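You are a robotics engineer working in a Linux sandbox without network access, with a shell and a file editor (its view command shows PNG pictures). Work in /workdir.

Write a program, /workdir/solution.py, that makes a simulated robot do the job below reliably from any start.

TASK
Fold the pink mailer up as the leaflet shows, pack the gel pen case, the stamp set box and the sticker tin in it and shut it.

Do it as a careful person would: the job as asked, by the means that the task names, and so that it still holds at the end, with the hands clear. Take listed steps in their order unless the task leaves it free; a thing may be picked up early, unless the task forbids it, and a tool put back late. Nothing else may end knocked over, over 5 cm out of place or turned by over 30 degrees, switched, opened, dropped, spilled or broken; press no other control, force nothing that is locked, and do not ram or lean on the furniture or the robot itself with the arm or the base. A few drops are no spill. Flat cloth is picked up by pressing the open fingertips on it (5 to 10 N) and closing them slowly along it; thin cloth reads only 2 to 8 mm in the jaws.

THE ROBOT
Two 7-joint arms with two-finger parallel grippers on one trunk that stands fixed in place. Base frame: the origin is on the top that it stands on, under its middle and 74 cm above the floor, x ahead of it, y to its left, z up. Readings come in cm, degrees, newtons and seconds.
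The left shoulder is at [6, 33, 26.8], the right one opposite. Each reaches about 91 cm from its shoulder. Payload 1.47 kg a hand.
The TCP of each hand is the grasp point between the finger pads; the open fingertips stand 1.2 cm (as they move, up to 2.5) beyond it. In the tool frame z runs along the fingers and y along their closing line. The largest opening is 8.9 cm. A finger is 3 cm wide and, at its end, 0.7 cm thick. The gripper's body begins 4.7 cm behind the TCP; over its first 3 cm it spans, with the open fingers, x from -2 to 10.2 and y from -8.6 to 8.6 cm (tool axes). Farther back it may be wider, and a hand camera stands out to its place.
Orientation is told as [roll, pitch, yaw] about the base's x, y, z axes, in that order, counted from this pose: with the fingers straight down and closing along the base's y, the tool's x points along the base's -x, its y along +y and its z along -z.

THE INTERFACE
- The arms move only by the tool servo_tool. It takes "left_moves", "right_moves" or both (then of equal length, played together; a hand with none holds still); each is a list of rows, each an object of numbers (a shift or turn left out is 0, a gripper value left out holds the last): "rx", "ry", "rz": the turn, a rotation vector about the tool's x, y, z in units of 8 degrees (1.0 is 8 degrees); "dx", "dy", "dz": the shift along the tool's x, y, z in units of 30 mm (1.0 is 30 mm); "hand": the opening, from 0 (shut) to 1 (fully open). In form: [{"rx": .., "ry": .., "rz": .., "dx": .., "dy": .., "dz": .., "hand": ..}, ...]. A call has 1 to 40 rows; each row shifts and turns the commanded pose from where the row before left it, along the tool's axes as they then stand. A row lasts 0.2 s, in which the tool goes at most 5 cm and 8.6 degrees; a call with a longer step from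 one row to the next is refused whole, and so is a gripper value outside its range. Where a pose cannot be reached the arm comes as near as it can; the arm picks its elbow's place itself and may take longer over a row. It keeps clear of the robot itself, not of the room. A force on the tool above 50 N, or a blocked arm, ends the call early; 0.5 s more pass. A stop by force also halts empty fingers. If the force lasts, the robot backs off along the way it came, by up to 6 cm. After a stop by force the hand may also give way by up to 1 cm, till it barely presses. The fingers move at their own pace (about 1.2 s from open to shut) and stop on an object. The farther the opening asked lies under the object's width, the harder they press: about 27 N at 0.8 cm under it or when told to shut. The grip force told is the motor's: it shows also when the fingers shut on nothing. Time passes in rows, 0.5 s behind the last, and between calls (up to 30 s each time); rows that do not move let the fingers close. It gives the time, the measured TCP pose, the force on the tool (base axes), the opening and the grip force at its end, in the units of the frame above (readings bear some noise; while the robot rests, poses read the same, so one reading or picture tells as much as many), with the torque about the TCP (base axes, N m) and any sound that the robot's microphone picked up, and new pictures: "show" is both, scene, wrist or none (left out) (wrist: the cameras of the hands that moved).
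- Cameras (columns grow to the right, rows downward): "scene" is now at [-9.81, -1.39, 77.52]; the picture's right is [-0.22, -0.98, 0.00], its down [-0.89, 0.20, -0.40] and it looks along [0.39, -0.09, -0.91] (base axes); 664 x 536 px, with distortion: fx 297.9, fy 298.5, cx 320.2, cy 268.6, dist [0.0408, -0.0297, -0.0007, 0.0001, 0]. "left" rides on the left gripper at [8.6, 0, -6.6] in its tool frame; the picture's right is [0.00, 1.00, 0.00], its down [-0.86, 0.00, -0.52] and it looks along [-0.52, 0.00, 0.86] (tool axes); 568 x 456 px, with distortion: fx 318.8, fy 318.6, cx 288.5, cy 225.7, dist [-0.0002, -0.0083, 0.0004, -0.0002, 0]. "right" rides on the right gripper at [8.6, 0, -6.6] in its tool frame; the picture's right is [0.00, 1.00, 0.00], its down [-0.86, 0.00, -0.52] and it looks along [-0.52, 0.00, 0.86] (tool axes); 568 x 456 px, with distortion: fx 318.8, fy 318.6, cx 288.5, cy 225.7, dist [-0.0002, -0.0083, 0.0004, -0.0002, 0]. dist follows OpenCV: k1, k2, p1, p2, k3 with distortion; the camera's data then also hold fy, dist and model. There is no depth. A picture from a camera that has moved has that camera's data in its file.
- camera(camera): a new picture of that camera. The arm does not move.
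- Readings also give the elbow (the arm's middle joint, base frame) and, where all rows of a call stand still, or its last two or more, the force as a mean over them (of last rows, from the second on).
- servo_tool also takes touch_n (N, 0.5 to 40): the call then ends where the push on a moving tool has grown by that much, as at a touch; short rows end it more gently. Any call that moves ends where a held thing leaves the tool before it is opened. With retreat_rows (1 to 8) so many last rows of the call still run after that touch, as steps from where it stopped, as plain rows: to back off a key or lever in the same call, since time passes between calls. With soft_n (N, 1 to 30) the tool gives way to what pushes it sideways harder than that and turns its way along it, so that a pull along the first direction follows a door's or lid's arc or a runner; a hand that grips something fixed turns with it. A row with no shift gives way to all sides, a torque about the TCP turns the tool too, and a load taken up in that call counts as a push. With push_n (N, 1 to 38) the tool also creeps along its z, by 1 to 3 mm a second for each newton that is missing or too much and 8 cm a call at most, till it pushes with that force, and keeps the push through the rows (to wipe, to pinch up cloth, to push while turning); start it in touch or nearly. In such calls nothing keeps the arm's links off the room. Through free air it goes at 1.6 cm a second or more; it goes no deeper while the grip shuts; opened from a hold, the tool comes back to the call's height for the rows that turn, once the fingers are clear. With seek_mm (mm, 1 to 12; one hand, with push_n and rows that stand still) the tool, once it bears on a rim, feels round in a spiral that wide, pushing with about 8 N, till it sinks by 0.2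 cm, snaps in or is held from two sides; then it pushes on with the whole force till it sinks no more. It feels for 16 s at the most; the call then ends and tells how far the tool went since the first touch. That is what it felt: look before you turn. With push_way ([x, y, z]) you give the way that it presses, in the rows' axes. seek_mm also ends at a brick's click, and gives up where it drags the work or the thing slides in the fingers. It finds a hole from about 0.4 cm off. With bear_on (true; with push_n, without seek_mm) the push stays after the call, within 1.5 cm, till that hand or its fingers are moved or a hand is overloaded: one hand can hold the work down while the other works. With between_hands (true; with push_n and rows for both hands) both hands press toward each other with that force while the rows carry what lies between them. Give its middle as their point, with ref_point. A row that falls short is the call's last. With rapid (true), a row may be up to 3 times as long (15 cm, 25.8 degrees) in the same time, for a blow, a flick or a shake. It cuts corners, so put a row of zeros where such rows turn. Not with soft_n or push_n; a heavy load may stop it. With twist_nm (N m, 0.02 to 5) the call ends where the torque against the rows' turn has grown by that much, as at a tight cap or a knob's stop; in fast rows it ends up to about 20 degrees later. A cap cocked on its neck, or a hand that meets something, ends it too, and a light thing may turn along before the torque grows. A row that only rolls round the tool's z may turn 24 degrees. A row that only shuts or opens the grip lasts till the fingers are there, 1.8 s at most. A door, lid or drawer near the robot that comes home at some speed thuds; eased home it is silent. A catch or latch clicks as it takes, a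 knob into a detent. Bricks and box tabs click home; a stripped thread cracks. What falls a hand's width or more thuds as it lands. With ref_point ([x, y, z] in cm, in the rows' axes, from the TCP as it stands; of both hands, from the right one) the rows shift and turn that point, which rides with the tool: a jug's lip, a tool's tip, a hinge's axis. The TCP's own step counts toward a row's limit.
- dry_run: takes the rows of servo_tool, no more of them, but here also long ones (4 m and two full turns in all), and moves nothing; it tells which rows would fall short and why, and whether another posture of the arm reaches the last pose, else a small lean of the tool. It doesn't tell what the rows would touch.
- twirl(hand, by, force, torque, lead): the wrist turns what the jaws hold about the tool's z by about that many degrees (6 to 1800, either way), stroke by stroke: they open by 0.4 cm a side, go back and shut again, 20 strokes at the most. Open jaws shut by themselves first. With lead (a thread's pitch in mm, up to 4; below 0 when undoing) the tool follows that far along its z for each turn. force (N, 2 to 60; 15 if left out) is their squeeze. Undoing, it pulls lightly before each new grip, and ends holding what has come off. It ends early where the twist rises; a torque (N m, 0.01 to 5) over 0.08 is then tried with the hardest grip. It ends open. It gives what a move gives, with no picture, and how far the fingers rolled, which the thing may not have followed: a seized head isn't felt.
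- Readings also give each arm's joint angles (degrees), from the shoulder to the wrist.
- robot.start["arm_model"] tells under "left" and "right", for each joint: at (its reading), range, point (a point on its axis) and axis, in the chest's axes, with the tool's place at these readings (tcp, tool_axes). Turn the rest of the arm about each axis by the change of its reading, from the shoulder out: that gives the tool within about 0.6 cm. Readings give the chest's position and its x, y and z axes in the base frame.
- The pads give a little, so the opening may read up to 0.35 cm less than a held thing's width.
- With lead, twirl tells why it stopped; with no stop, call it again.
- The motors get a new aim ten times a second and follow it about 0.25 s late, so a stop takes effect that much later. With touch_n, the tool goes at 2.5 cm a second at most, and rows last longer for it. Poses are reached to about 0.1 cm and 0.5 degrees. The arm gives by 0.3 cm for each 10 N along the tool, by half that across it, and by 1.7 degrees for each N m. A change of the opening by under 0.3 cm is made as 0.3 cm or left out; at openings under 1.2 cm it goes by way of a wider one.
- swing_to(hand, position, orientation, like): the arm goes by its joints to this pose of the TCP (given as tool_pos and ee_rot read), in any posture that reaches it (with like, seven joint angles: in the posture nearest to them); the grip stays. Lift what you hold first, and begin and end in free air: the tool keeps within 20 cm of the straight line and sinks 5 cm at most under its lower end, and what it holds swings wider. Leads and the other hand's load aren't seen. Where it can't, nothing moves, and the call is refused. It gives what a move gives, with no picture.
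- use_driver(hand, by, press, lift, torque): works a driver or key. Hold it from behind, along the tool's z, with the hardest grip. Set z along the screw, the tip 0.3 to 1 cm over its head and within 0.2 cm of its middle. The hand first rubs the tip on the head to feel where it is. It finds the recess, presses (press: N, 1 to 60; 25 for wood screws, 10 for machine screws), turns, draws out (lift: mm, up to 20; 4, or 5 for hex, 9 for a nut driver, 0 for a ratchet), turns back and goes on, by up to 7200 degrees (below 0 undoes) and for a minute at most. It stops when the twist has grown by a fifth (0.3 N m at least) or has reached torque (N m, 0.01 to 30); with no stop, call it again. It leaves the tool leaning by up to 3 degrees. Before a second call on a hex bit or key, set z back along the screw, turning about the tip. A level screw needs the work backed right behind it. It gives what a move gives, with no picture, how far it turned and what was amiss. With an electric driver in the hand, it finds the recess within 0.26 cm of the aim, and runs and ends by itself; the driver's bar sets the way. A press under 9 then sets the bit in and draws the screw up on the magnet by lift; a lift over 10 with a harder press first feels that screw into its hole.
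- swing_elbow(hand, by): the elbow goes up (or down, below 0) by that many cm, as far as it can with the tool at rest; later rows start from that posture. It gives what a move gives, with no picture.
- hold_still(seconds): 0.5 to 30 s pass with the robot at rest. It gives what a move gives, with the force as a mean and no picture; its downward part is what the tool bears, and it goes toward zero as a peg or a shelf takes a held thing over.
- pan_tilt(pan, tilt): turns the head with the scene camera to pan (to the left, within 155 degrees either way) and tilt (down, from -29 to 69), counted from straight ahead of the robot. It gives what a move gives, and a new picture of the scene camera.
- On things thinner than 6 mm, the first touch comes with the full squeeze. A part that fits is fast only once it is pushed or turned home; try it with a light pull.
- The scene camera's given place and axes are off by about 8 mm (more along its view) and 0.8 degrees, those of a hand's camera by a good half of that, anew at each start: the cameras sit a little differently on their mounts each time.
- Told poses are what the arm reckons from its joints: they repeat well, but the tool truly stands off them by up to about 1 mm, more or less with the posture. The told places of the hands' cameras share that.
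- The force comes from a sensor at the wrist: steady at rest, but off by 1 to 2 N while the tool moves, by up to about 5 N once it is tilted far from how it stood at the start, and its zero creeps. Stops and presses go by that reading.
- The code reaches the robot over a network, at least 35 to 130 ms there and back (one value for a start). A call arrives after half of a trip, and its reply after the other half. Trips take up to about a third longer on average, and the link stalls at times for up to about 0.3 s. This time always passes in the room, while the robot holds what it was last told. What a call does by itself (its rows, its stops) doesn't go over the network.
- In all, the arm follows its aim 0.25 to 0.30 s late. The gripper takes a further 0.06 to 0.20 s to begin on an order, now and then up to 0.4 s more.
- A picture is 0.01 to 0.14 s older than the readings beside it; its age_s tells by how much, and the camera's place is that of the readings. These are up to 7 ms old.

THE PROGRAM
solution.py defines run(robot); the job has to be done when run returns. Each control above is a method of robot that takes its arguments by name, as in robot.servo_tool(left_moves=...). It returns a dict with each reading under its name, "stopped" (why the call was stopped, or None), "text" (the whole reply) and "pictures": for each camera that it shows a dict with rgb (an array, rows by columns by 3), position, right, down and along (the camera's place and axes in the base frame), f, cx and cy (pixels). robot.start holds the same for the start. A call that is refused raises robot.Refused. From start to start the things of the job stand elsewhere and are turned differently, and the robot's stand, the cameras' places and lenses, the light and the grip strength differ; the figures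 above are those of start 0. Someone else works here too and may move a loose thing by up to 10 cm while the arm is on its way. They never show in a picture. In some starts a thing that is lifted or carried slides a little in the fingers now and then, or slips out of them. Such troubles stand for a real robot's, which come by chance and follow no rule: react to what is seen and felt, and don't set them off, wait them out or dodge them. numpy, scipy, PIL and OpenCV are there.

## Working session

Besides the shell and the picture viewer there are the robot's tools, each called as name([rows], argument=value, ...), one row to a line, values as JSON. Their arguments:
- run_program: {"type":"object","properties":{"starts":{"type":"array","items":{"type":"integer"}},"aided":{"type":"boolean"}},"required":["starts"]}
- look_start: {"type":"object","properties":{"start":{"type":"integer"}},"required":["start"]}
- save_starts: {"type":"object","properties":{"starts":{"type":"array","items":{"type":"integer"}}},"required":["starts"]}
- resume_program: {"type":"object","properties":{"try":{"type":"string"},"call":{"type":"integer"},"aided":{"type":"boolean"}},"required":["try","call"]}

Start 0 reads:
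time: 0.0
left_tool_pos: [45.66, 7.4, 25.16]
left_ee_rot: [0.0, 0.0, -0.1]
left_wrist_force: [0.0, 0.0, 0.0]
left_ft_torque: [0.0, 0.0, 0.0]
left_gripper_width: 8.88
left_gripper_force: 0.0
left_joint angles: [28.5, -0.4, 4.3, 113.5, 0.0, 67.0, -147.3]
left_elbow: [10.19, 30.22, 56.1]
right_tool_pos: [50.15, -37.6, 24.53]
right_ee_rot: [0.0, 0.0, -0.1]
right_wrist_force: [0.0, 0.0, 0.0]
right_ft_torque: [0.0, 0.0, 0.0]
right_gripper_width: 8.88
right_gripper_force: 0.1
right_joint angles: [83.1, -34.8, -74.5, 118.1, -34.6, 75.4, -158.4]
right_elbow: [9.1, -49.08, 51.69]
chest position: [-0.0, -0.02, 26.8]
chest axes: [[1.0, -0.0002, 0.0], [0.0002, 1.0, 0.0], [0.0, 0.0, 1.0]]
head pan, tilt: [-12.7, 66.2]
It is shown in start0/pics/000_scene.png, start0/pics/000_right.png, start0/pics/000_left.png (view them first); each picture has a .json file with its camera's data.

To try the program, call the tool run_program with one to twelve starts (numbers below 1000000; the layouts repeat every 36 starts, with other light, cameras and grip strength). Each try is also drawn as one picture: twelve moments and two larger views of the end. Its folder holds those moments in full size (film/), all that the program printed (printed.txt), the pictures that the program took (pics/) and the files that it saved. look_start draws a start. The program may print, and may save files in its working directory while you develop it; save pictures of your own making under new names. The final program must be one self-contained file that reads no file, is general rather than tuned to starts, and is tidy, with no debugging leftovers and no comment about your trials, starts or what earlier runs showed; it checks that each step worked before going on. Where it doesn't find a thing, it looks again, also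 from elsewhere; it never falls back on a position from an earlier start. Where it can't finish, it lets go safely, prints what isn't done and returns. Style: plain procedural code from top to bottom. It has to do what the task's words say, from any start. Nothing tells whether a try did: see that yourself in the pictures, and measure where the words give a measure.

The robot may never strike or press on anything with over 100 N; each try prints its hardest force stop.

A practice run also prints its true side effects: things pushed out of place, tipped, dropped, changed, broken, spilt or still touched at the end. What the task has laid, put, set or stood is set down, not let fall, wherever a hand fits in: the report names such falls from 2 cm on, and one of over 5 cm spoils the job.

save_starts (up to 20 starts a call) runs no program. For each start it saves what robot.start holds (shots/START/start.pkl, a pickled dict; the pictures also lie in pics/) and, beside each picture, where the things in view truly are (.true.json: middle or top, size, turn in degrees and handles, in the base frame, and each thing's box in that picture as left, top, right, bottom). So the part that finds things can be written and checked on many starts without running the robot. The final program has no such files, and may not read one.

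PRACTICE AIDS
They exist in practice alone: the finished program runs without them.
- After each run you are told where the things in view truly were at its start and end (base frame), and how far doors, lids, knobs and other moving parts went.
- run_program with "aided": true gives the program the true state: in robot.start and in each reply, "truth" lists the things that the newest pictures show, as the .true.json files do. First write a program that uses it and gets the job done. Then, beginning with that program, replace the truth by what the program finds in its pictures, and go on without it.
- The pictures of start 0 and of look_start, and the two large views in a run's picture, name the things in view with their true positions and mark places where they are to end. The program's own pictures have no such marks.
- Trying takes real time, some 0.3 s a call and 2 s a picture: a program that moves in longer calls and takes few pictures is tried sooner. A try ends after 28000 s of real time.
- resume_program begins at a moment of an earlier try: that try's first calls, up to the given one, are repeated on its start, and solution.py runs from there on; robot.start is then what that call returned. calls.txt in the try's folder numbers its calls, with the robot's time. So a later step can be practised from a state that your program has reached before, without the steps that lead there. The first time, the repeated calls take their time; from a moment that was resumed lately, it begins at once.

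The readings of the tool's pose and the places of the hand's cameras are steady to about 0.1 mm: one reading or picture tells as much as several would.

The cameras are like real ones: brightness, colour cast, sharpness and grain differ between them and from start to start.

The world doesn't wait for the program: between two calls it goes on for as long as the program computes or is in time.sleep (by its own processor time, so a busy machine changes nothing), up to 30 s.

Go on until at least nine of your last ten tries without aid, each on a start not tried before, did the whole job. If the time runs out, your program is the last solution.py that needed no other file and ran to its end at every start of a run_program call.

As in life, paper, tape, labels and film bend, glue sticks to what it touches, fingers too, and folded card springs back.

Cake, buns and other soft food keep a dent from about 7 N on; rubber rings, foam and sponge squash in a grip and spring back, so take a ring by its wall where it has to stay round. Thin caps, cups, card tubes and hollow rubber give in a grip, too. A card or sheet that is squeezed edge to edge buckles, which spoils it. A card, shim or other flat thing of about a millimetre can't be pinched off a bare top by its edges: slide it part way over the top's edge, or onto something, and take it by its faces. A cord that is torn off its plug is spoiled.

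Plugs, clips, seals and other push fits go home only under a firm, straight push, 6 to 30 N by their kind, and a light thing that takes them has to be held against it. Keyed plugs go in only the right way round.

```bash
cd /workdir; ls -laR . | head -50; cat start0/pics/*.json; nproc; free -g; python3 -V
```

```text
.:
total 16
drwxr-xr-x  4 agent agent 4096 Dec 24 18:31 .
drwxr-xr-x 22 root  root  4096 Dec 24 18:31 ..
drwxr-xr-x  2 agent agent 4096 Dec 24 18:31 pics
drwxr-xr-x  3 agent agent 4096 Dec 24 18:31 start0

./pics:
total 8
drwxr-xr-x 2 agent agent 4096 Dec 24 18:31 .
drwxr-xr-x 4 agent agent 4096 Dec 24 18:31 ..

./start0:
total 12
drwxr-xr-x 3 agent agent 4096 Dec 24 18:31 .
drwxr-xr-x 4 agent agent 4096 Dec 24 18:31 ..
drwxr-xr-x 2 agent agent 4096 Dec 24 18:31 pics

./start0/pics:
total 1100
drwxr-xr-x 2 agent agent   4096 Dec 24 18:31 .
drwxr-xr-x 3 agent agent   4096 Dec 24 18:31 ..
-rw-r--r-- 1 agent agent    263 Jan  1  1970 000_left.json
-rw-r--r-- 1 agent agent 292509 Jan  1  1970 000_left.png
-rw-r--r-- 1 agent agent    275 Jan  1  1970 000_right.json
-rw-r--r-- 1 agent agent 324596 Jan  1  1970 000_right.png
-rw-r--r-- 1 agent agent    274 Jan  1  1970 000_scene.json
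-rw-r--r-- 1 agent agent 482196 Jan  1  1970 000_scene.png
{"position": [37.04, 7.52, 31.78], "right": [0.0, 1.0, -0.0001], "down": [0.8568, 0.0, 0.5157], "along": [0.5157, -0.0, -0.8568], "f": 318.8, "cx": 288.5, "cy": 225.7, "fy": 318.6, "dist": [-0.0002, -0.0083, 0.0004, -0.0002, 0], "model": "radial", "age_s": 0.115}{"position": [41.53, -37.56, 31.17], "right": [0.0005, 1.0, -0.0001], "down": [0.8561, -0.0004, 0.5167], "along": [0.5167, -0.0002, -0.8561], "f": 318.8, "cx": 288.5, "cy": 225.7, "fy": 318.6, "dist": [-0.0002, -0.0083, 0.0004, -0.0002, 0], "model": "radial", "age_s": 0.106}{"position": [-9.81, -1.39, 77.52], "right": [-0.2194, -0.9756, 0.0], "down": [-0.8925, 0.2007, -0.4039], "along": [0.3941, -0.0886, -0.9148], "f": 297.9, "cx": 320.2, "cy": 268.6, "fy": 298.5, "dist": [0.0408, -0.0297, -0.0007, 0.0001, 0], "model": "radial", "age_s": 0.09}2
               total        used        free      shared  buff/cache   available
Mem:               3           0           3           0           0           3
Swap:              0           0           0
Python 3.13.15
```

View /workdir/start0/pics/000_scene.png

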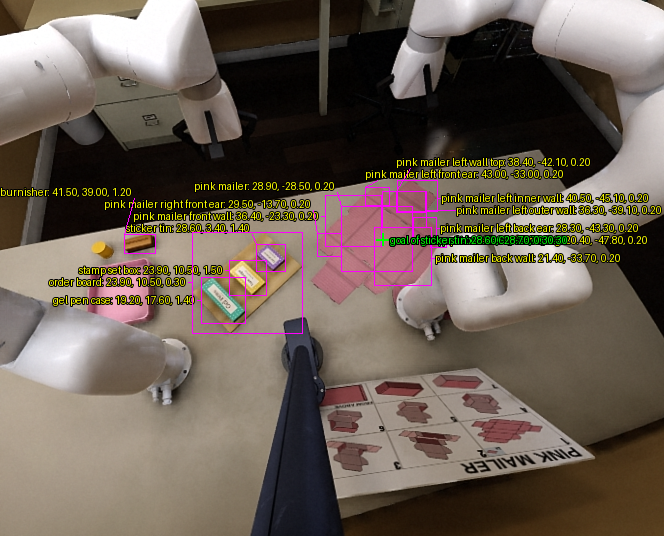

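View /workdir/start0/pics/000_left.png

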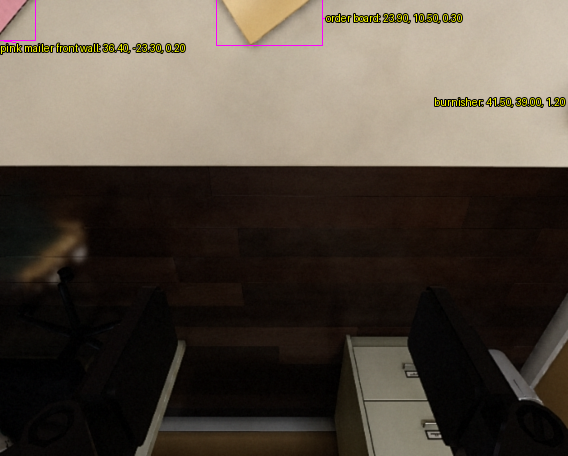

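View /workdir/start0/pics/000_right.png

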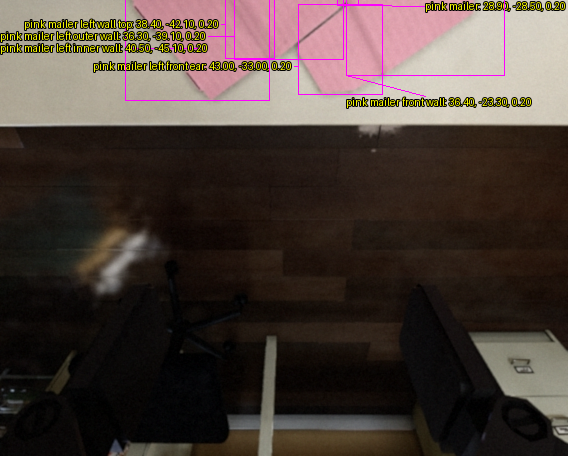

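save_starts(starts=[0,1,2,3,4,5,6,7,8,9,10,11,12,13,14,15,16,17])

```text
shots/0: start.pkl, pics/000_scene.true.json, pics/000_right.true.json, pics/000_left.true.json
shots/1: start.pkl, pics/000_scene.true.json, pics/000_right.true.json, pics/000_left.true.json
shots/2: start.pkl, pics/000_scene.true.json, pics/000_right.true.json, pics/000_left.true.json
shots/3: start.pkl, pics/000_scene.true.json, pics/000_right.true.json, pics/000_left.true.json
shots/4: start.pkl, pics/000_scene.true.json, pics/000_right.true.json, pics/000_left.true.json
shots/5: start.pkl, pics/000_scene.true.json, pics/000_right.true.json, pics/000_left.true.json
shots/6: start.pkl, pics/000_scene.true.json, pics/000_right.true.json, pics/000_left.true.json
shots/7: start.pkl, pics/000_scene.true.json, pics/000_right.true.json, pics/000_left.true.json
shots/8: start.pkl, pics/000_scene.true.json, pics/000_right.true.json, pics/000_left.true.json
shots/9: start.pkl, pics/000_scene.true.json, pics/000_right.true.json, pics/000_left.true.json
shots/10: start.pkl, pics/000_scene.true.json, pics/000_right.true.json, pics/000_left.true.json
shots/11: start.pkl, pics/000_scene.true.json, pics/000_right.true.json, pics/000_left.true.json
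shots/12: start.pkl, pics/000_scene.true.json, pics/000_right.true.json, pics/000_left.true.json
shots/13: start.pkl, pics/000_scene.true.json, pics/000_right.true.json, pics/000_left.true.json
shots/14: start.pkl, pics/000_scene.true.json, pics/000_right.true.json, pics/000_left.true.json
shots/15: start.pkl, pics/000_scene.true.json, pics/000_right.true.json, pics/000_left.true.json
shots/16: start.pkl, pics/000_scene.true.json, pics/000_right.true.json, pics/000_left.true.json
shots/17: start.pkl, pics/000_scene.true.json, pics/000_right.true.json, pics/000_left.true.json
```

save_starts(starts=[18,19,20,21,22,23,24,25,26,27,28,29,30,31,32,33,34,35])

```text
shots/18: start.pkl, pics/000_scene.true.json, pics/000_right.true.json, pics/000_left.true.json
shots/19: start.pkl, pics/000_scene.true.json, pics/000_right.true.json, pics/000_left.true.json
shots/20: start.pkl, pics/000_scene.true.json, pics/000_right.true.json, pics/000_left.true.json
shots/21: start.pkl, pics/000_scene.true.json, pics/000_right.true.json, pics/000_left.true.json
shots/22: start.pkl, pics/000_scene.true.json, pics/000_right.true.json, pics/000_left.true.json
shots/23: start.pkl, pics/000_scene.true.json, pics/000_right.true.json, pics/000_left.true.json
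shots/24: start.pkl, pics/000_scene.true.json, pics/000_right.true.json, pics/000_left.true.json
shots/25: start.pkl, pics/000_scene.true.json, pics/000_right.true.json, pics/000_left.true.json
shots/26: start.pkl, pics/000_scene.true.json, pics/000_right.true.json, pics/000_left.true.json
shots/27: start.pkl, pics/000_scene.true.json, pics/000_right.true.json, pics/000_left.true.json
shots/28: start.pkl, pics/000_scene.true.json, pics/000_right.true.json, pics/000_left.true.json
shots/29: start.pkl, pics/000_scene.true.json, pics/000_right.true.json, pics/000_left.true.json
shots/30: start.pkl, pics/000_scene.true.json, pics/000_right.true.json, pics/000_left.true.json
shots/31: start.pkl, pics/000_scene.true.json, pics/000_right.true.json, pics/000_left.true.json
shots/32: start.pkl, pics/000_scene.true.json, pics/000_right.true.json, pics/000_left.true.json
shots/33: start.pkl, pics/000_scene.true.json, pics/000_right.true.json, pics/000_left.true.json
shots/34: start.pkl, pics/000_scene.true.json, pics/000_right.true.json, pics/000_left.true.json
shots/35: start.pkl, pics/000_scene.true.json, pics/000_right.true.json, pics/000_left.true.json
```

```bash
cd /workdir; ls -R shots/0; python3 -c "
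import json,pickle
d=json.load(open('shots/0/pics/000_scene.true.json'))
print(type(d))
for t in (d if isinstance(d,list) else d.items()): print(t)
s=pickle.load(open('shots/0/start.pkl','rb'))
for k,v in s.items():
    if k!='pictures': print(k,':',v)
"; pip list 2>/dev/null
```

```text
shots/0:
pics
start.pkl

shots/0/pics:
000_left.json
000_left.png
000_left.true.json
000_right.json
000_right.png
000_right.true.json
000_scene.json
000_scene.png
000_scene.true.json
<class 'dict'>
('time_s', 0.0)
('things', [{'name': 'pink mailer', 'centre': [28.9, -28.5, 0.2], 'size': [19.1, 11.5, 0.3], 'yaw': 125.0, 'tilt': 0, 'foot_top_z': [0.0, 0.3], 'box': [341, 206, 412, 271]}, {'name': 'gel pen case', 'centre': [19.2, 17.6, 1.4], 'size': [13.5, 4.0, 1.6], 'yaw': 33.0, 'tilt': 0, 'foot_top_z': [0.6, 2.2], 'box': [201, 277, 245, 323]}, {'name': 'pink mailer inside', 'top': [28.6, -28.7, 0.3], 'size': [14.7, 8.8], 'yaw': 125.0}, {'name': 'stamp set box', 'centre': [23.9, 10.5, 1.5], 'size': [9.5, 4.8, 1.7], 'yaw': 33.0, 'tilt': 0, 'foot_top_z': [0.6, 2.3], 'box': [229, 260, 266, 295]}, {'name': 'sticker tin', 'centre': [28.6, 3.4, 1.4], 'size': [7.0, 4.5, 1.6], 'yaw': 33.0, 'tilt': 0, 'foot_top_z': [0.6, 2.2], 'box': [256, 244, 285, 271]}, {'name': 'pink mailer left front ear', 'centre': [43.0, -33.0, 0.2], 'handles': [[43.8, -34.9, 0.2]], 'moves': 'turns', 'axis': [-0.82, -0.57, 0.0], 'pivot': [41.7, -30.8, 0.2], 'now': -0.0, 'shut_open': [90.0, 0.0], 'box': [365, 187, 389, 205]}, {'name': 'pink mailer left inner wall', 'centre': [40.5, -45.1, 0.2], 'handles': [[42.0, -47.2, 0.2]], 'moves': 'turns', 'axis': [-0.82, -0.57, 0.0], 'pivot': [38.6, -42.4, 0.2], 'now': 0.0, 'shut_open': [90.0, 0.0], 'box': [397, 180, 437, 211]}, {'name': 'pink mailer left wall top', 'centre': [38.4, -42.1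, 0.2], 'moves': 'turns', 'axis': [-0.82, -0.57, 0.0], 'pivot': [38.2, -41.8, 0.2], 'now': 0.0, 'shut_open': [90.0, 0.0], 'box': [396, 191, 425, 212]}, {'name': 'pink mailer left outer wall', 'centre': [36.3, -39.1, 0.2], 'moves': 'turns', 'axis': [-0.82, -0.57, 0.0], 'pivot': [34.4, -36.3, 0.2], 'now': -0.0, 'shut_open': [90.0, 0.0], 'box': [382, 191, 426, 227]}, {'name': 'pink mailer front wall', 'centre': [36.4, -23.3, 0.2], 'moves': 'turns', 'axis': [0.57, -0.82, 0.0], 'pivot': [33.6, -25.2, 0.2], 'now': 0.0, 'shut_open': [90.0, 0.0], 'box': [325, 195, 381, 246]}, {'name': 'pink mailer left back ear', 'centre': [28.3, -43.3, 0.2], 'handles': [[29.8, -44.7, 0.2]], 'moves': 'turns', 'axis': [-0.82, -0.57, 0.0], 'pivot': [26.7, -41.3, 0.2], 'now': 0.0, 'shut_open': [90.0, 0.0], 'box': [413, 217, 436, 240]}, {'name': 'order board', 'centre': [23.9, 10.5, 0.3], 'size': [16.0, 26.0, 0.6], 'yaw': 33.0, 'tilt': 0, 'foot_top_z': [0.0, 0.6], 'box': [192, 232, 302, 333]}, {'name': 'pink mailer right front ear', 'centre': [29.5, -13.7, 0.2], 'handles': [[28.1, -12.3, 0.2]], 'moves': 'turns', 'axis': [0.82, 0.57, 0.0], 'pivot': [31.2, -15.7, 0.2], 'now': -0.0, 'shut_open': [90.0, 0.0], 'box': [317, 233, 341, 256]}, {'name': 'pink mailer back wall', 'centre': [21.4, -33.7, 0.2], 'moves': 'turns', 'axis': [-0.57, 0.82, 0.0], 'pivot': [24.2, -31.8, 0.2], 'now': -0.0, 'shut_open': [90.0, 0.0], 'box': [374, 227, 431, 285]}, {'name': 'pink mailer left lid wing', 'centre': [20.4, -47.8, 0.2], 'handles': [[20.9, -50.5, 0.2]], 'moves': 'turns', 'axis': [-0.82, -0.57, 0.0], 'pivot': [19.1, -45.6, 0.2], 'now': 0.0, 'shut_open': [90.0, 0.0], 'box': [430, 239, 446, 247]}, {'name': 'burnisher', 'centre': [41.5, 39.0, 1.2], 'size': [7.5, 3.5, 2.4], 'yaw': 94.0, 'tilt': 0, 'foot_top_z': [0.0, 2.4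], 'box': [124, 234, 155, 253]}])
stopped : None
text : time: 0.0
left_tool_pos: [45.66, 7.4, 25.16]
left_ee_rot: [0.0, 0.0, -0.1]
left_wrist_force: [0.0, 0.0, 0.0]
left_ft_torque: [0.0, 0.0, 0.0]
left_gripper_width: 8.88
left_gripper_force: 0.0
left_joint angles: [28.5, -0.4, 4.3, 113.5, 0.0, 67.0, -147.3]
left_elbow: [10.19, 30.22, 56.1]
right_tool_pos: [50.15, -37.6, 24.53]
right_ee_rot: [0.0, 0.0, -0.1]
right_wrist_force: [0.0, 0.0, 0.0]
right_ft_torque: [0.0, 0.0, 0.0]
right_gripper_width: 8.88
right_gripper_force: 0.1
right_joint angles: [83.1, -34.8, -74.5, 118.1, -34.6, 75.4, -158.4]
right_elbow: [9.1, -49.08, 51.69]
chest position: [-0.0, -0.02, 26.8]
chest axes: [[1.0, -0.0002, 0.0], [0.0002, 1.0, 0.0], [0.0, 0.0, 1.0]]
head pan, tilt: [-12.7, 66.2]
time : 0.0
left_tool_pos : [45.66, 7.4, 25.16]
left_ee_rot : [0.0, 0.0, -0.1]
left_wrist_force : [0.0, 0.0, 0.0]
left_ft_torque : [0.0, 0.0, 0.0]
left_gripper_width : 8.88
left_gripper_force : 0.0
left_joint angles : [28.5, -0.4, 4.3, 113.5, 0.0, 67.0, -147.3]
left_elbow : [10.19, 30.22, 56.1]
right_tool_pos : [50.15, -37.6, 24.53]
right_ee_rot : [0.0, 0.0, -0.1]
right_wrist_force : [0.0, 0.0, 0.0]
right_ft_torque : [0.0, 0.0, 0.0]
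right_gripper_width : 8.88
right_gripper_force : 0.1
right_joint angles : [83.1, -34.8, -74.5, 118.1, -34.6, 75.4, -158.4]
right_elbow : [9.1, -49.08, 51.69]
chest position : [-0.0, -0.02, 26.8]
chest axes : [[1.0, -0.0002, 0.0], [0.0002, 1.0, 0.0], [0.0, 0.0, 1.0]]
head pan, tilt : [-12.7, 66.2]
arm_model : {'left': {'at': [28.54, -0.39, 4.26, 113.45, 0.03, 66.97, -147.25], 'range': [[-175.0, 175.0], [-116.0, 118.0], [-175.0, 175.0], [-3.0, 181.0], [-175.0, 175.0], [-95.0, 178.0], [-175.0, 175.0]], 'point': [[6.0, 33.0, 0.0], [6.0, 33.0, 0.0], [5.82, 33.1, 29.3], [10.24, 30.25, 29.34], [39.28, 11.54, 23.06], [39.28, 11.54, 23.06], [45.66, 7.42, 13.35]], 'axis': [[0.0, 0.0, -1.0], [0.4778, 0.8785, 0.0], [0.006, -0.0033, -1.0], [0.5418, 0.8405, 0.0005], [-0.7735, 0.4983, 0.3917], [0.5416, 0.8407, 0.0], [0.0005, -0.0003, 1.0]], 'slides': [False, False, False, False, False, False, False], 'tcp': [45.65, 7.43, -1.63], 'tool_axes': [[-1.0, 0.0008, 0.0005], [0.0008, 1.0, 0.0002], [-0.0005, 0.0003, -1.0]]}, 'right': {'at': [83.06, -34.81, -74.51, 118.07, -34.63, 75.37, -158.36], 'range': [[-175.0, 175.0], [-116.0, 118.0], [-175.0, 175.0], [-3.0, 181.0], [-175.0, 175.0], [-95.0, 178.0], [-175.0, 175.0]], 'point': [[6.0, -33.0, 0.0], [6.0, -33.0, 0.0], [3.98, -49.6, 24.06], [9.14, -49.07, 24.86], [43.08, -40.38, 22.41], [43.08, -40.38, 22.41], [50.15, -37.58, 12.71]], 'axis': [[0.0, 0.0, 1.0], [-0.9927, 0.1208, 0.0], [-0.069, -0.5666, 0.8211], [-0.1696, 0.8177, 0.5501], [0.8999, 0.356, -0.2519], [-0.3679, 0.9299, 0.0], [0.0007, 0.0003, -1.0]], 'slides': [False, False, False, False, False, False, False], 'tcp': [50.16, -37.58, -2.27], 'tool_axes': [[-1.0, 0.0009, -0.0007], [0.0009, 1.0, 0.0003], [0.0007, 0.0003, -1.0]]}}
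```

```bash
cd /workdir; mkdir -p v; python3 -c "
from PIL import Image
W=Image.new('RGB',(664*3,536*2))
for i in range(6):
    W.paste(Image.open(f'shots/{i}/pics/000_scene.png'),((i%3)*664,(i//3)*536))
W.save('v/a.png')
im=Image.open('shots/0/pics/000_scene.png').crop((310,360,610,510)).rotate(180).resize((1500,750),Image.LANCZOS); im.save('v/b.png')
"
```

```text
(no output)
```

View /workdir/v/a.png

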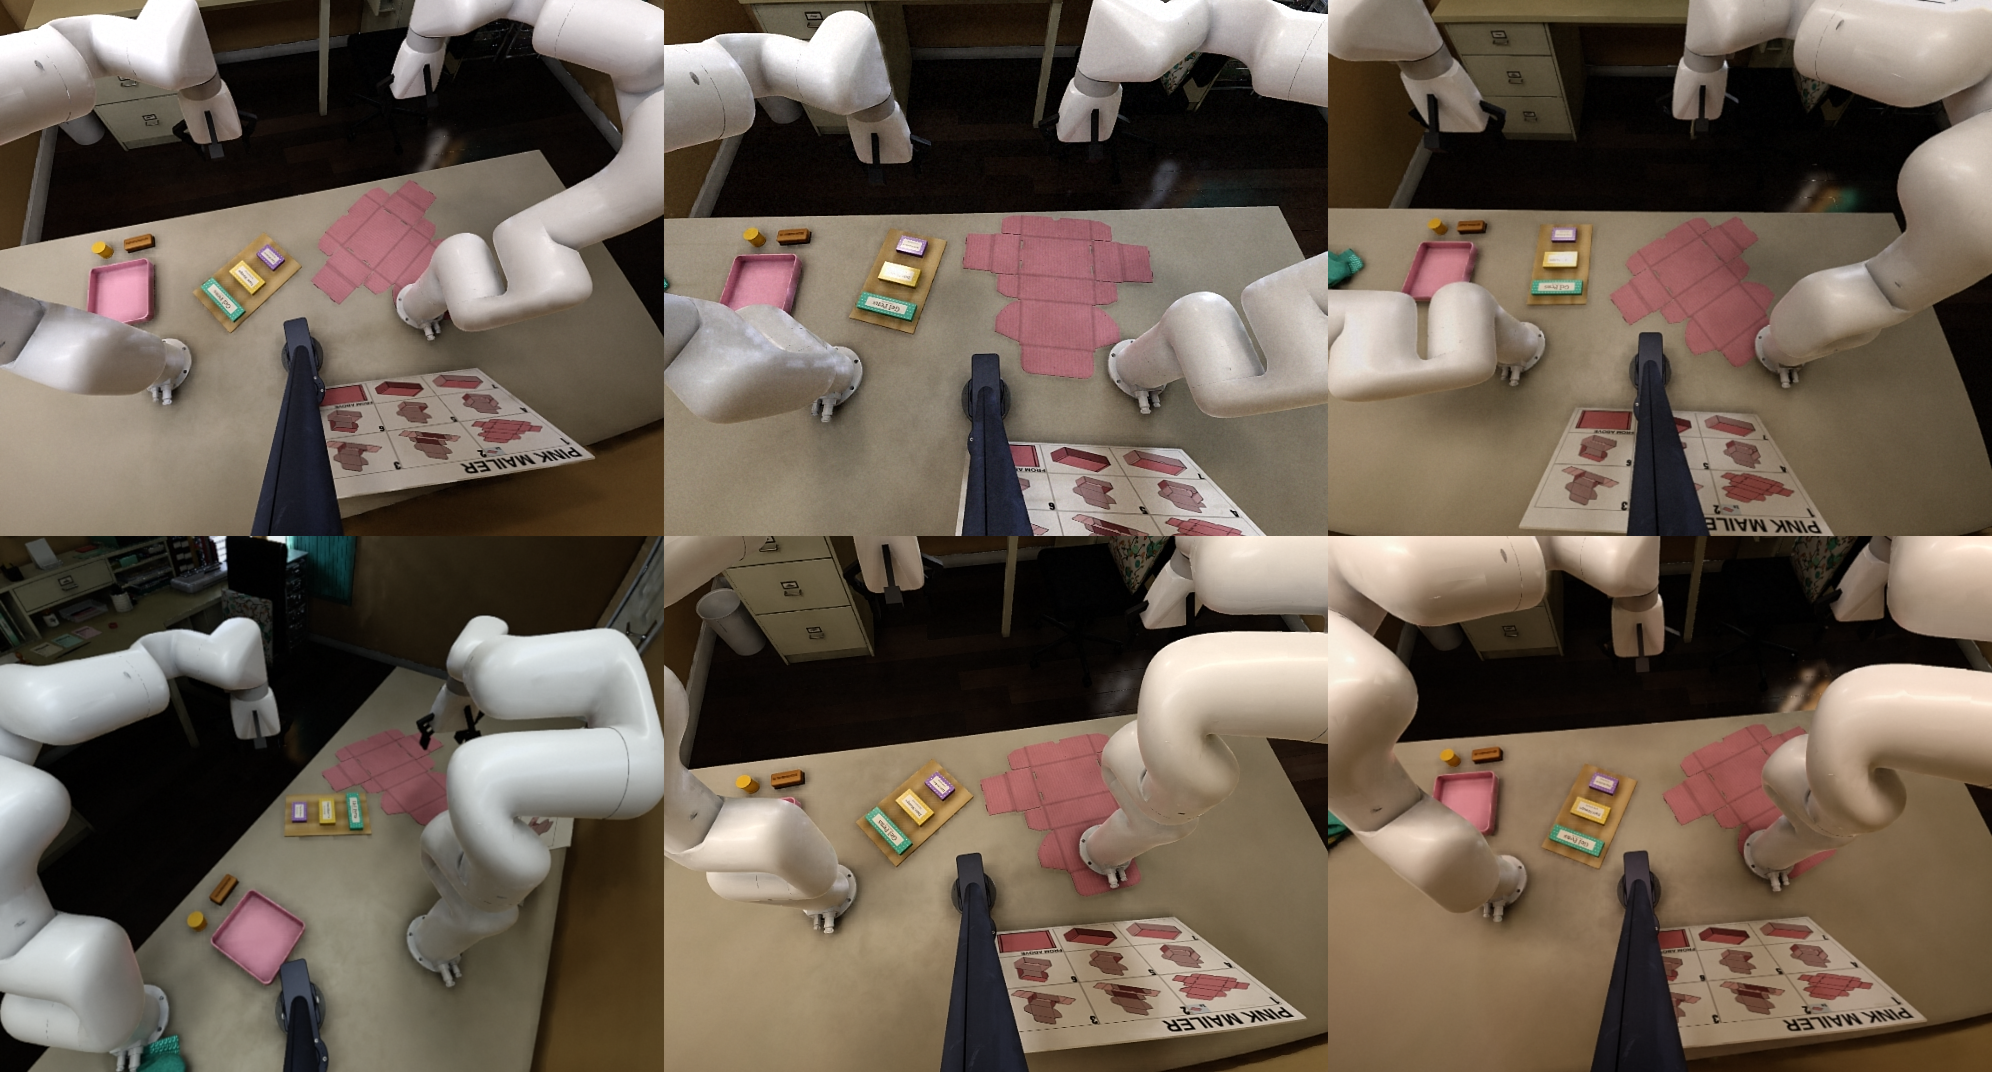

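View /workdir/v/b.png

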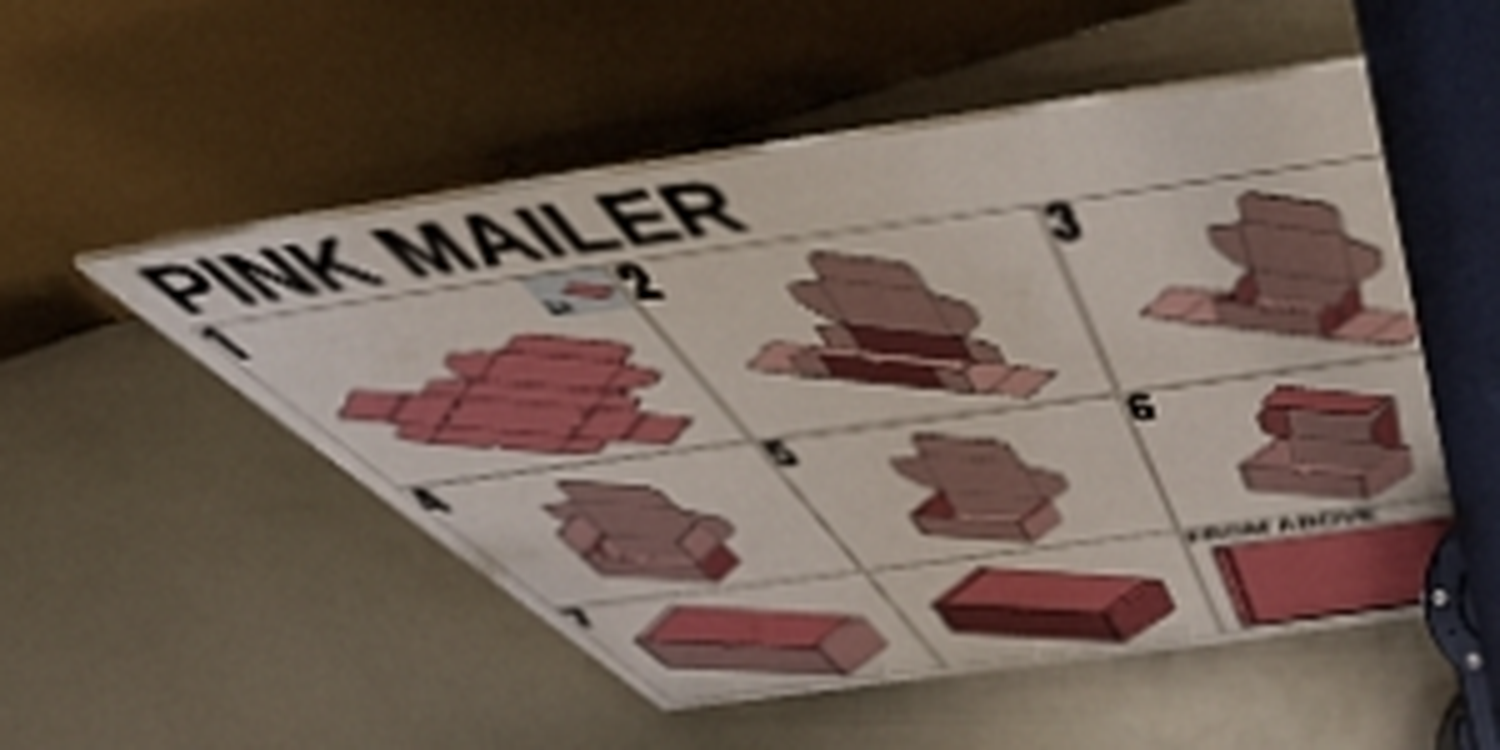

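```bash
cd /workdir; python3 -c "
import json,pickle
names=set()
for i in range(36):
    T={}
    for c in ['scene','left','right']:
        for t in json.load(open(f'shots/{i}/pics/000_{c}.true.json'))['things']: T[t['name']]=t
    names|=set(T)
    s=pickle.load(open(f'shots/{i}/start.pkl','rb'))
    def f(n):
        t=T.get(n)
        return '-' if t is None else f\"{t['centre'][:2]} {t.get('yaw')}\"
    m=T.get('pink mailer',{})
    fw=T.get('pink mailer front wall',{})
    print(i,f('pink mailer'),m.get('size'),'fw',fw.get('centre',[0,0])[:2],'| board',f('order board'),'| bur',f('burnisher'),'| head',s['head pan, tilt'], s['chest position'])
print(names)
"
```

```text
0 [28.9, -28.5] 125.0 [19.1, 11.5, 0.3] fw [36.4, -23.3] | board [23.9, 10.5] 33.0 | bur [41.5, 39.0] 94.0 | head [-12.7, 66.2] [-0.0, -0.02, 26.8]
1 [34.3, -18.9] 84.0 [19.1, 11.5, 0.3] fw [43.3, -19.9] | board [29.5, 20.4] 74.0 | bur - | head [-0.8, 63.3] [0.01, -0.0, 26.8]
2 [29.5, -10.8] 125.0 [19.1, 11.5, 0.3] fw [37.0, -5.6] | board [30.4, 25.7] 91.0 | bur [41.5, 54.0] 94.0 | head [0.9, 63.7] [0.01, 0.0, 26.8]
3 [67.9, -43.8] 106.0 [19.1, 11.5, 0.3] fw [0, 0] | board [48.3, -17.5] 169.0 | bur - | head [-13.3, 50.8] [-0.01, -0.0, 26.8]
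4 [26.1, -29.5] 94.0 [19.1, 11.5, 0.3] fw [35.1, -28.8] | board [23.5, 11.9] 37.0 | bur - | head [-8.8, 67.2] [-0.0, -0.0, 26.81]
5 [29.5, -32.2] 113.0 [19.1, 11.5, 0.3] fw [37.8, -28.7] | board [21.6, 10.7] 64.0 | bur - | head [-6.2, 66.6] [-0.0, -0.01, 26.8]
6 [20.2, 9.0] 130.0 [19.1, 11.5, 0.3] fw [27.2, 14.9] | board [16.1, 56.1] 11.0 | bur [31.5, 89.0] 94.0 | head [42.9, 64.9] [0.0, -0.01, 26.81]
7 [37.1, -55.3] 104.0 [19.1, 11.5, 0.3] fw [45.9, -53.1] | board [21.7, -13.1] 163.0 | bur [41.5, 19.0] 94.0 | head [-32.3, 59.0] [0.01, -0.0, 26.79]
8 [29.1, -21.7] 73.0 [19.1, 11.5, 0.3] fw [37.8, -24.4] | board [28.4, 18.3] 154.0 | bur - | head [-7.0, 64.0] [0.01, -0.02, 26.81]
9 [39.6, -24.0] 97.0 [19.1, 11.5, 0.3] fw [48.6, -22.9] | board - | bur - | head [-7.5, 64.8] [-0.0, -0.0, 26.79]
10 [25.0, -17.5] 56.0 [19.1, 11.5, 0.3] fw [32.5, -22.5] | board [27.7, 27.6] 177.0 | bur [36.5, 59.0] 94.0 | head [0.4, 65.9] [-0.0, -0.01, 26.81]
11 [17.5, -16.4] 45.0 [19.1, 11.5, 0.3] fw [23.9, -22.9] | board [45.7, 11.4] 155.0 | bur - | head [2.9, 64.3] [-0.01, 0.0, 26.79]
12 [25.8, -23.4] 56.0 [19.1, 11.5, 0.3] fw [33.3, -28.4] | board [28.1, 21.8] -175.0 | bur - | head [-1.7, 57.9] [0.01, -0.01, 26.78]
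13 [19.8, -22.3] 88.0 [19.1, 11.5, 0.3] fw [28.9, -22.7] | board [19.1, 15.1] 97.0 | bur - | head [-11.4, 64.4] [-0.01, 0.01, 26.8]
14 [37.6, 19.6] 111.0 [19.1, 11.5, 0.3] fw [46.0, 22.9] | board [16.9, 59.6] 9.0 | bur - | head [40.4, 58.4] [0.0, 0.0, 26.79]
15 [23.7, -18.7] 76.0 [19.1, 11.5, 0.3] fw [32.5, -20.9] | board [29.5, 32.4] 3.0 | bur - | head [7.2, 61.4] [0.01, -0.01, 26.8]
16 [28.4, -55.3] 82.0 [19.1, 11.5, 0.3] fw [37.4, -56.5] | board [25.8, -14.9] -4.0 | bur [41.5, 19.0] 94.0 | head [-35.1, 60.0] [-0.01, 0.01, 26.8]
17 [33.8, -47.5] 55.0 [19.1, 11.5, 0.3] fw [41.3, -52.6] | board [26.3, 0.3] -154.0 | bur - | head [-25.4, 61.9] [0.0, 0.0, 26.8]
18 [31.2, -28.4] 89.0 [19.1, 11.5, 0.3] fw [40.3, -28.6] | board - | bur - | head [-10.7, 68.8] [-0.01, 0.01, 26.82]
19 [43.7, -56.6] 87.0 [19.1, 11.5, 0.3] fw [52.7, -57.0] | board - | bur [51.5, 9.0] 94.0 | head [-38.6, 54.1] [-0.01, 0.01, 26.81]
20 [30.3, -25.8] 112.0 [19.1, 11.5, 0.3] fw [38.8, -22.4] | board [23.4, 21.1] -2.0 | bur - | head [-1.9, 63.5] [-0.0, -0.01, 26.79]
21 [25.7, -21.1] 62.0 [19.1, 11.5, 0.3] fw [33.7, -25.3] | board [14.3, 17.6] 91.0 | bur - | head [-14.6, 66.4] [0.0, 0.01, 26.79]
22 [23.6, -15.5] 121.0 [19.1, 11.5, 0.3] fw [31.4, -10.8] | board [24.5, 21.5] -168.0 | bur - | head [-2.9, 65.2] [0.01, 0.01, 26.8]
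23 [23.2, -31.0] 122.0 [19.1, 11.5, 0.3] fw [30.9, -26.1] | board [23.6, 14.4] -155.0 | bur - | head [-5.9, 65.8] [0.01, -0.01, 26.79]
24 [28.1, -29.4] 121.0 [19.1, 11.5, 0.3] fw [35.8, -24.6] | board [29.8, 11.1] -112.0 | bur - | head [-8.4, 60.6] [0.0, 0.0, 26.8]
25 [31.4, -20.0] 94.0 [19.1, 11.5, 0.3] fw [40.4, -19.4] | board [22.0, 11.2] 123.0 | bur - | head [-0.5, 67.3] [0.02, -0.0, 26.81]
26 [27.7, -27.2] 129.0 [19.1, 11.5, 0.3] fw [34.8, -21.5] | board [26.0, 23.9] 167.0 | bur - | head [2.0, 64.6] [0.01, -0.0, 26.81]
27 [33.1, -27.4] 82.0 [19.1, 11.5, 0.3] fw [42.1, -28.8] | board - | bur - | head [-8.2, 67.1] [-0.0, -0.0, 26.8]
28 [36.3, -36.4] 127.0 [19.1, 11.5, 0.3] fw [43.5, -31.0] | board - | bur - | head [-31.5, 62.8] [0.0, -0.0, 26.8]
29 [27.9, -53.2] 76.0 [19.1, 11.5, 0.3] fw [36.7, -55.3] | board [32.3, -10.0] -77.0 | bur [41.5, 19.0] 94.0 | head [-30.8, 59.3] [-0.01, -0.01, 26.81]
30 [35.4, -51.0] 59.0 [19.1, 11.5, 0.3] fw [43.2, -55.6] | board - | bur [41.5, 19.0] 94.0 | head [-32.6, 60.9] [-0.0, 0.0, 26.79]
31 [34.3, -25.3] 60.0 [19.1, 11.5, 0.3] fw [42.1, -29.9] | board [28.9, 17.7] 12.0 | bur - | head [-6.4, 63.4] [-0.0, -0.01, 26.79]
32 [39.6, -24.5] 89.0 [19.1, 11.5, 0.3] fw [48.6, -24.8] | board - | bur - | head [-0.1, 64.1] [-0.01, 0.01, 26.8]
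33 [25.3, -24.3] 54.0 [19.1, 11.5, 0.3] fw [32.7, -29.5] | board [27.6, 18.7] 163.0 | bur - | head [-10.9, 64.2] [0.0, 0.01, 26.8]
34 [29.5, -20.0] 65.0 [19.1, 11.5, 0.3] fw [37.8, -23.8] | board [30.2, 24.0] -9.0 | bur - | head [-6.9, 68.8] [0.01, 0.01, 26.8]
35 [24.8, -29.5] 105.0 [19.1, 11.5, 0.3] fw [33.5, -27.2] | board [26.8, 16.3] -26.0 | bur - | head [-10.0, 64.7] [-0.01, -0.01, 26.79]
{'pink mailer right inner wall', 'pink mailer', 'pink mailer left wall top', 'pink mailer left back ear', 'sticker tin', 'pink mailer tuck flap', 'pink mailer right back ear', 'pink mailer right outer wall', 'pink mailer left outer wall', 'pink mailer left lid wing', 'pink mailer inside', 'gel pen case', 'pink mailer right wall top', 'caddy', 'stamp set box', 'pink mailer front wall', 'mailer leaflet', 'burnisher', 'order board', 'pink mailer left inner wall', 'pink mailer lid', 'pink mailer left front ear', 'pink mailer back wall', 'pink mailer right lid wing', 'pink mailer right front ear'}
```

```bash
cd /workdir; python3 -c "
from PIL import Image,ImageDraw
W=Image.new('RGB',(332*6,268*6))
for i in range(36):
    im=Image.open(f'shots/{i}/pics/000_scene.png').resize((332,268),Image.LANCZOS)
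    ImageDraw.Draw(im).text((4,4),str(i),fill=(255,255,0))
    W.paste(im,((i%6)*332,(i//6)*268))
W.save('v/a.png')
"; python3 -c "
import importlib
for m in ['mujoco','matplotlib','scipy','cv2','numba','sklearn','skimage','torch','trimesh']:
    try: print(m, importlib.import_module(m).__version__)
    except Exception as e: print(m,'no')
"; which gcc g++ cc
```

```text
mujoco 3.10.0
matplotlib no
scipy 1.16.1
cv2 4.12.0
numba no
sklearn no
skimage no
torch no
trimesh nowhich: no gcc in (/usr/local/sbin:/usr/local/bin:/usr/sbin:/usr/bin:/sbin:/bin)
which: no g++ in (/usr/local/sbin:/usr/local/bin:/usr/sbin:/usr/bin:/sbin:/bin)
which: no cc in (/usr/local/sbin:/usr/local/bin:/usr/sbin:/usr/bin:/sbin:/bin)
```

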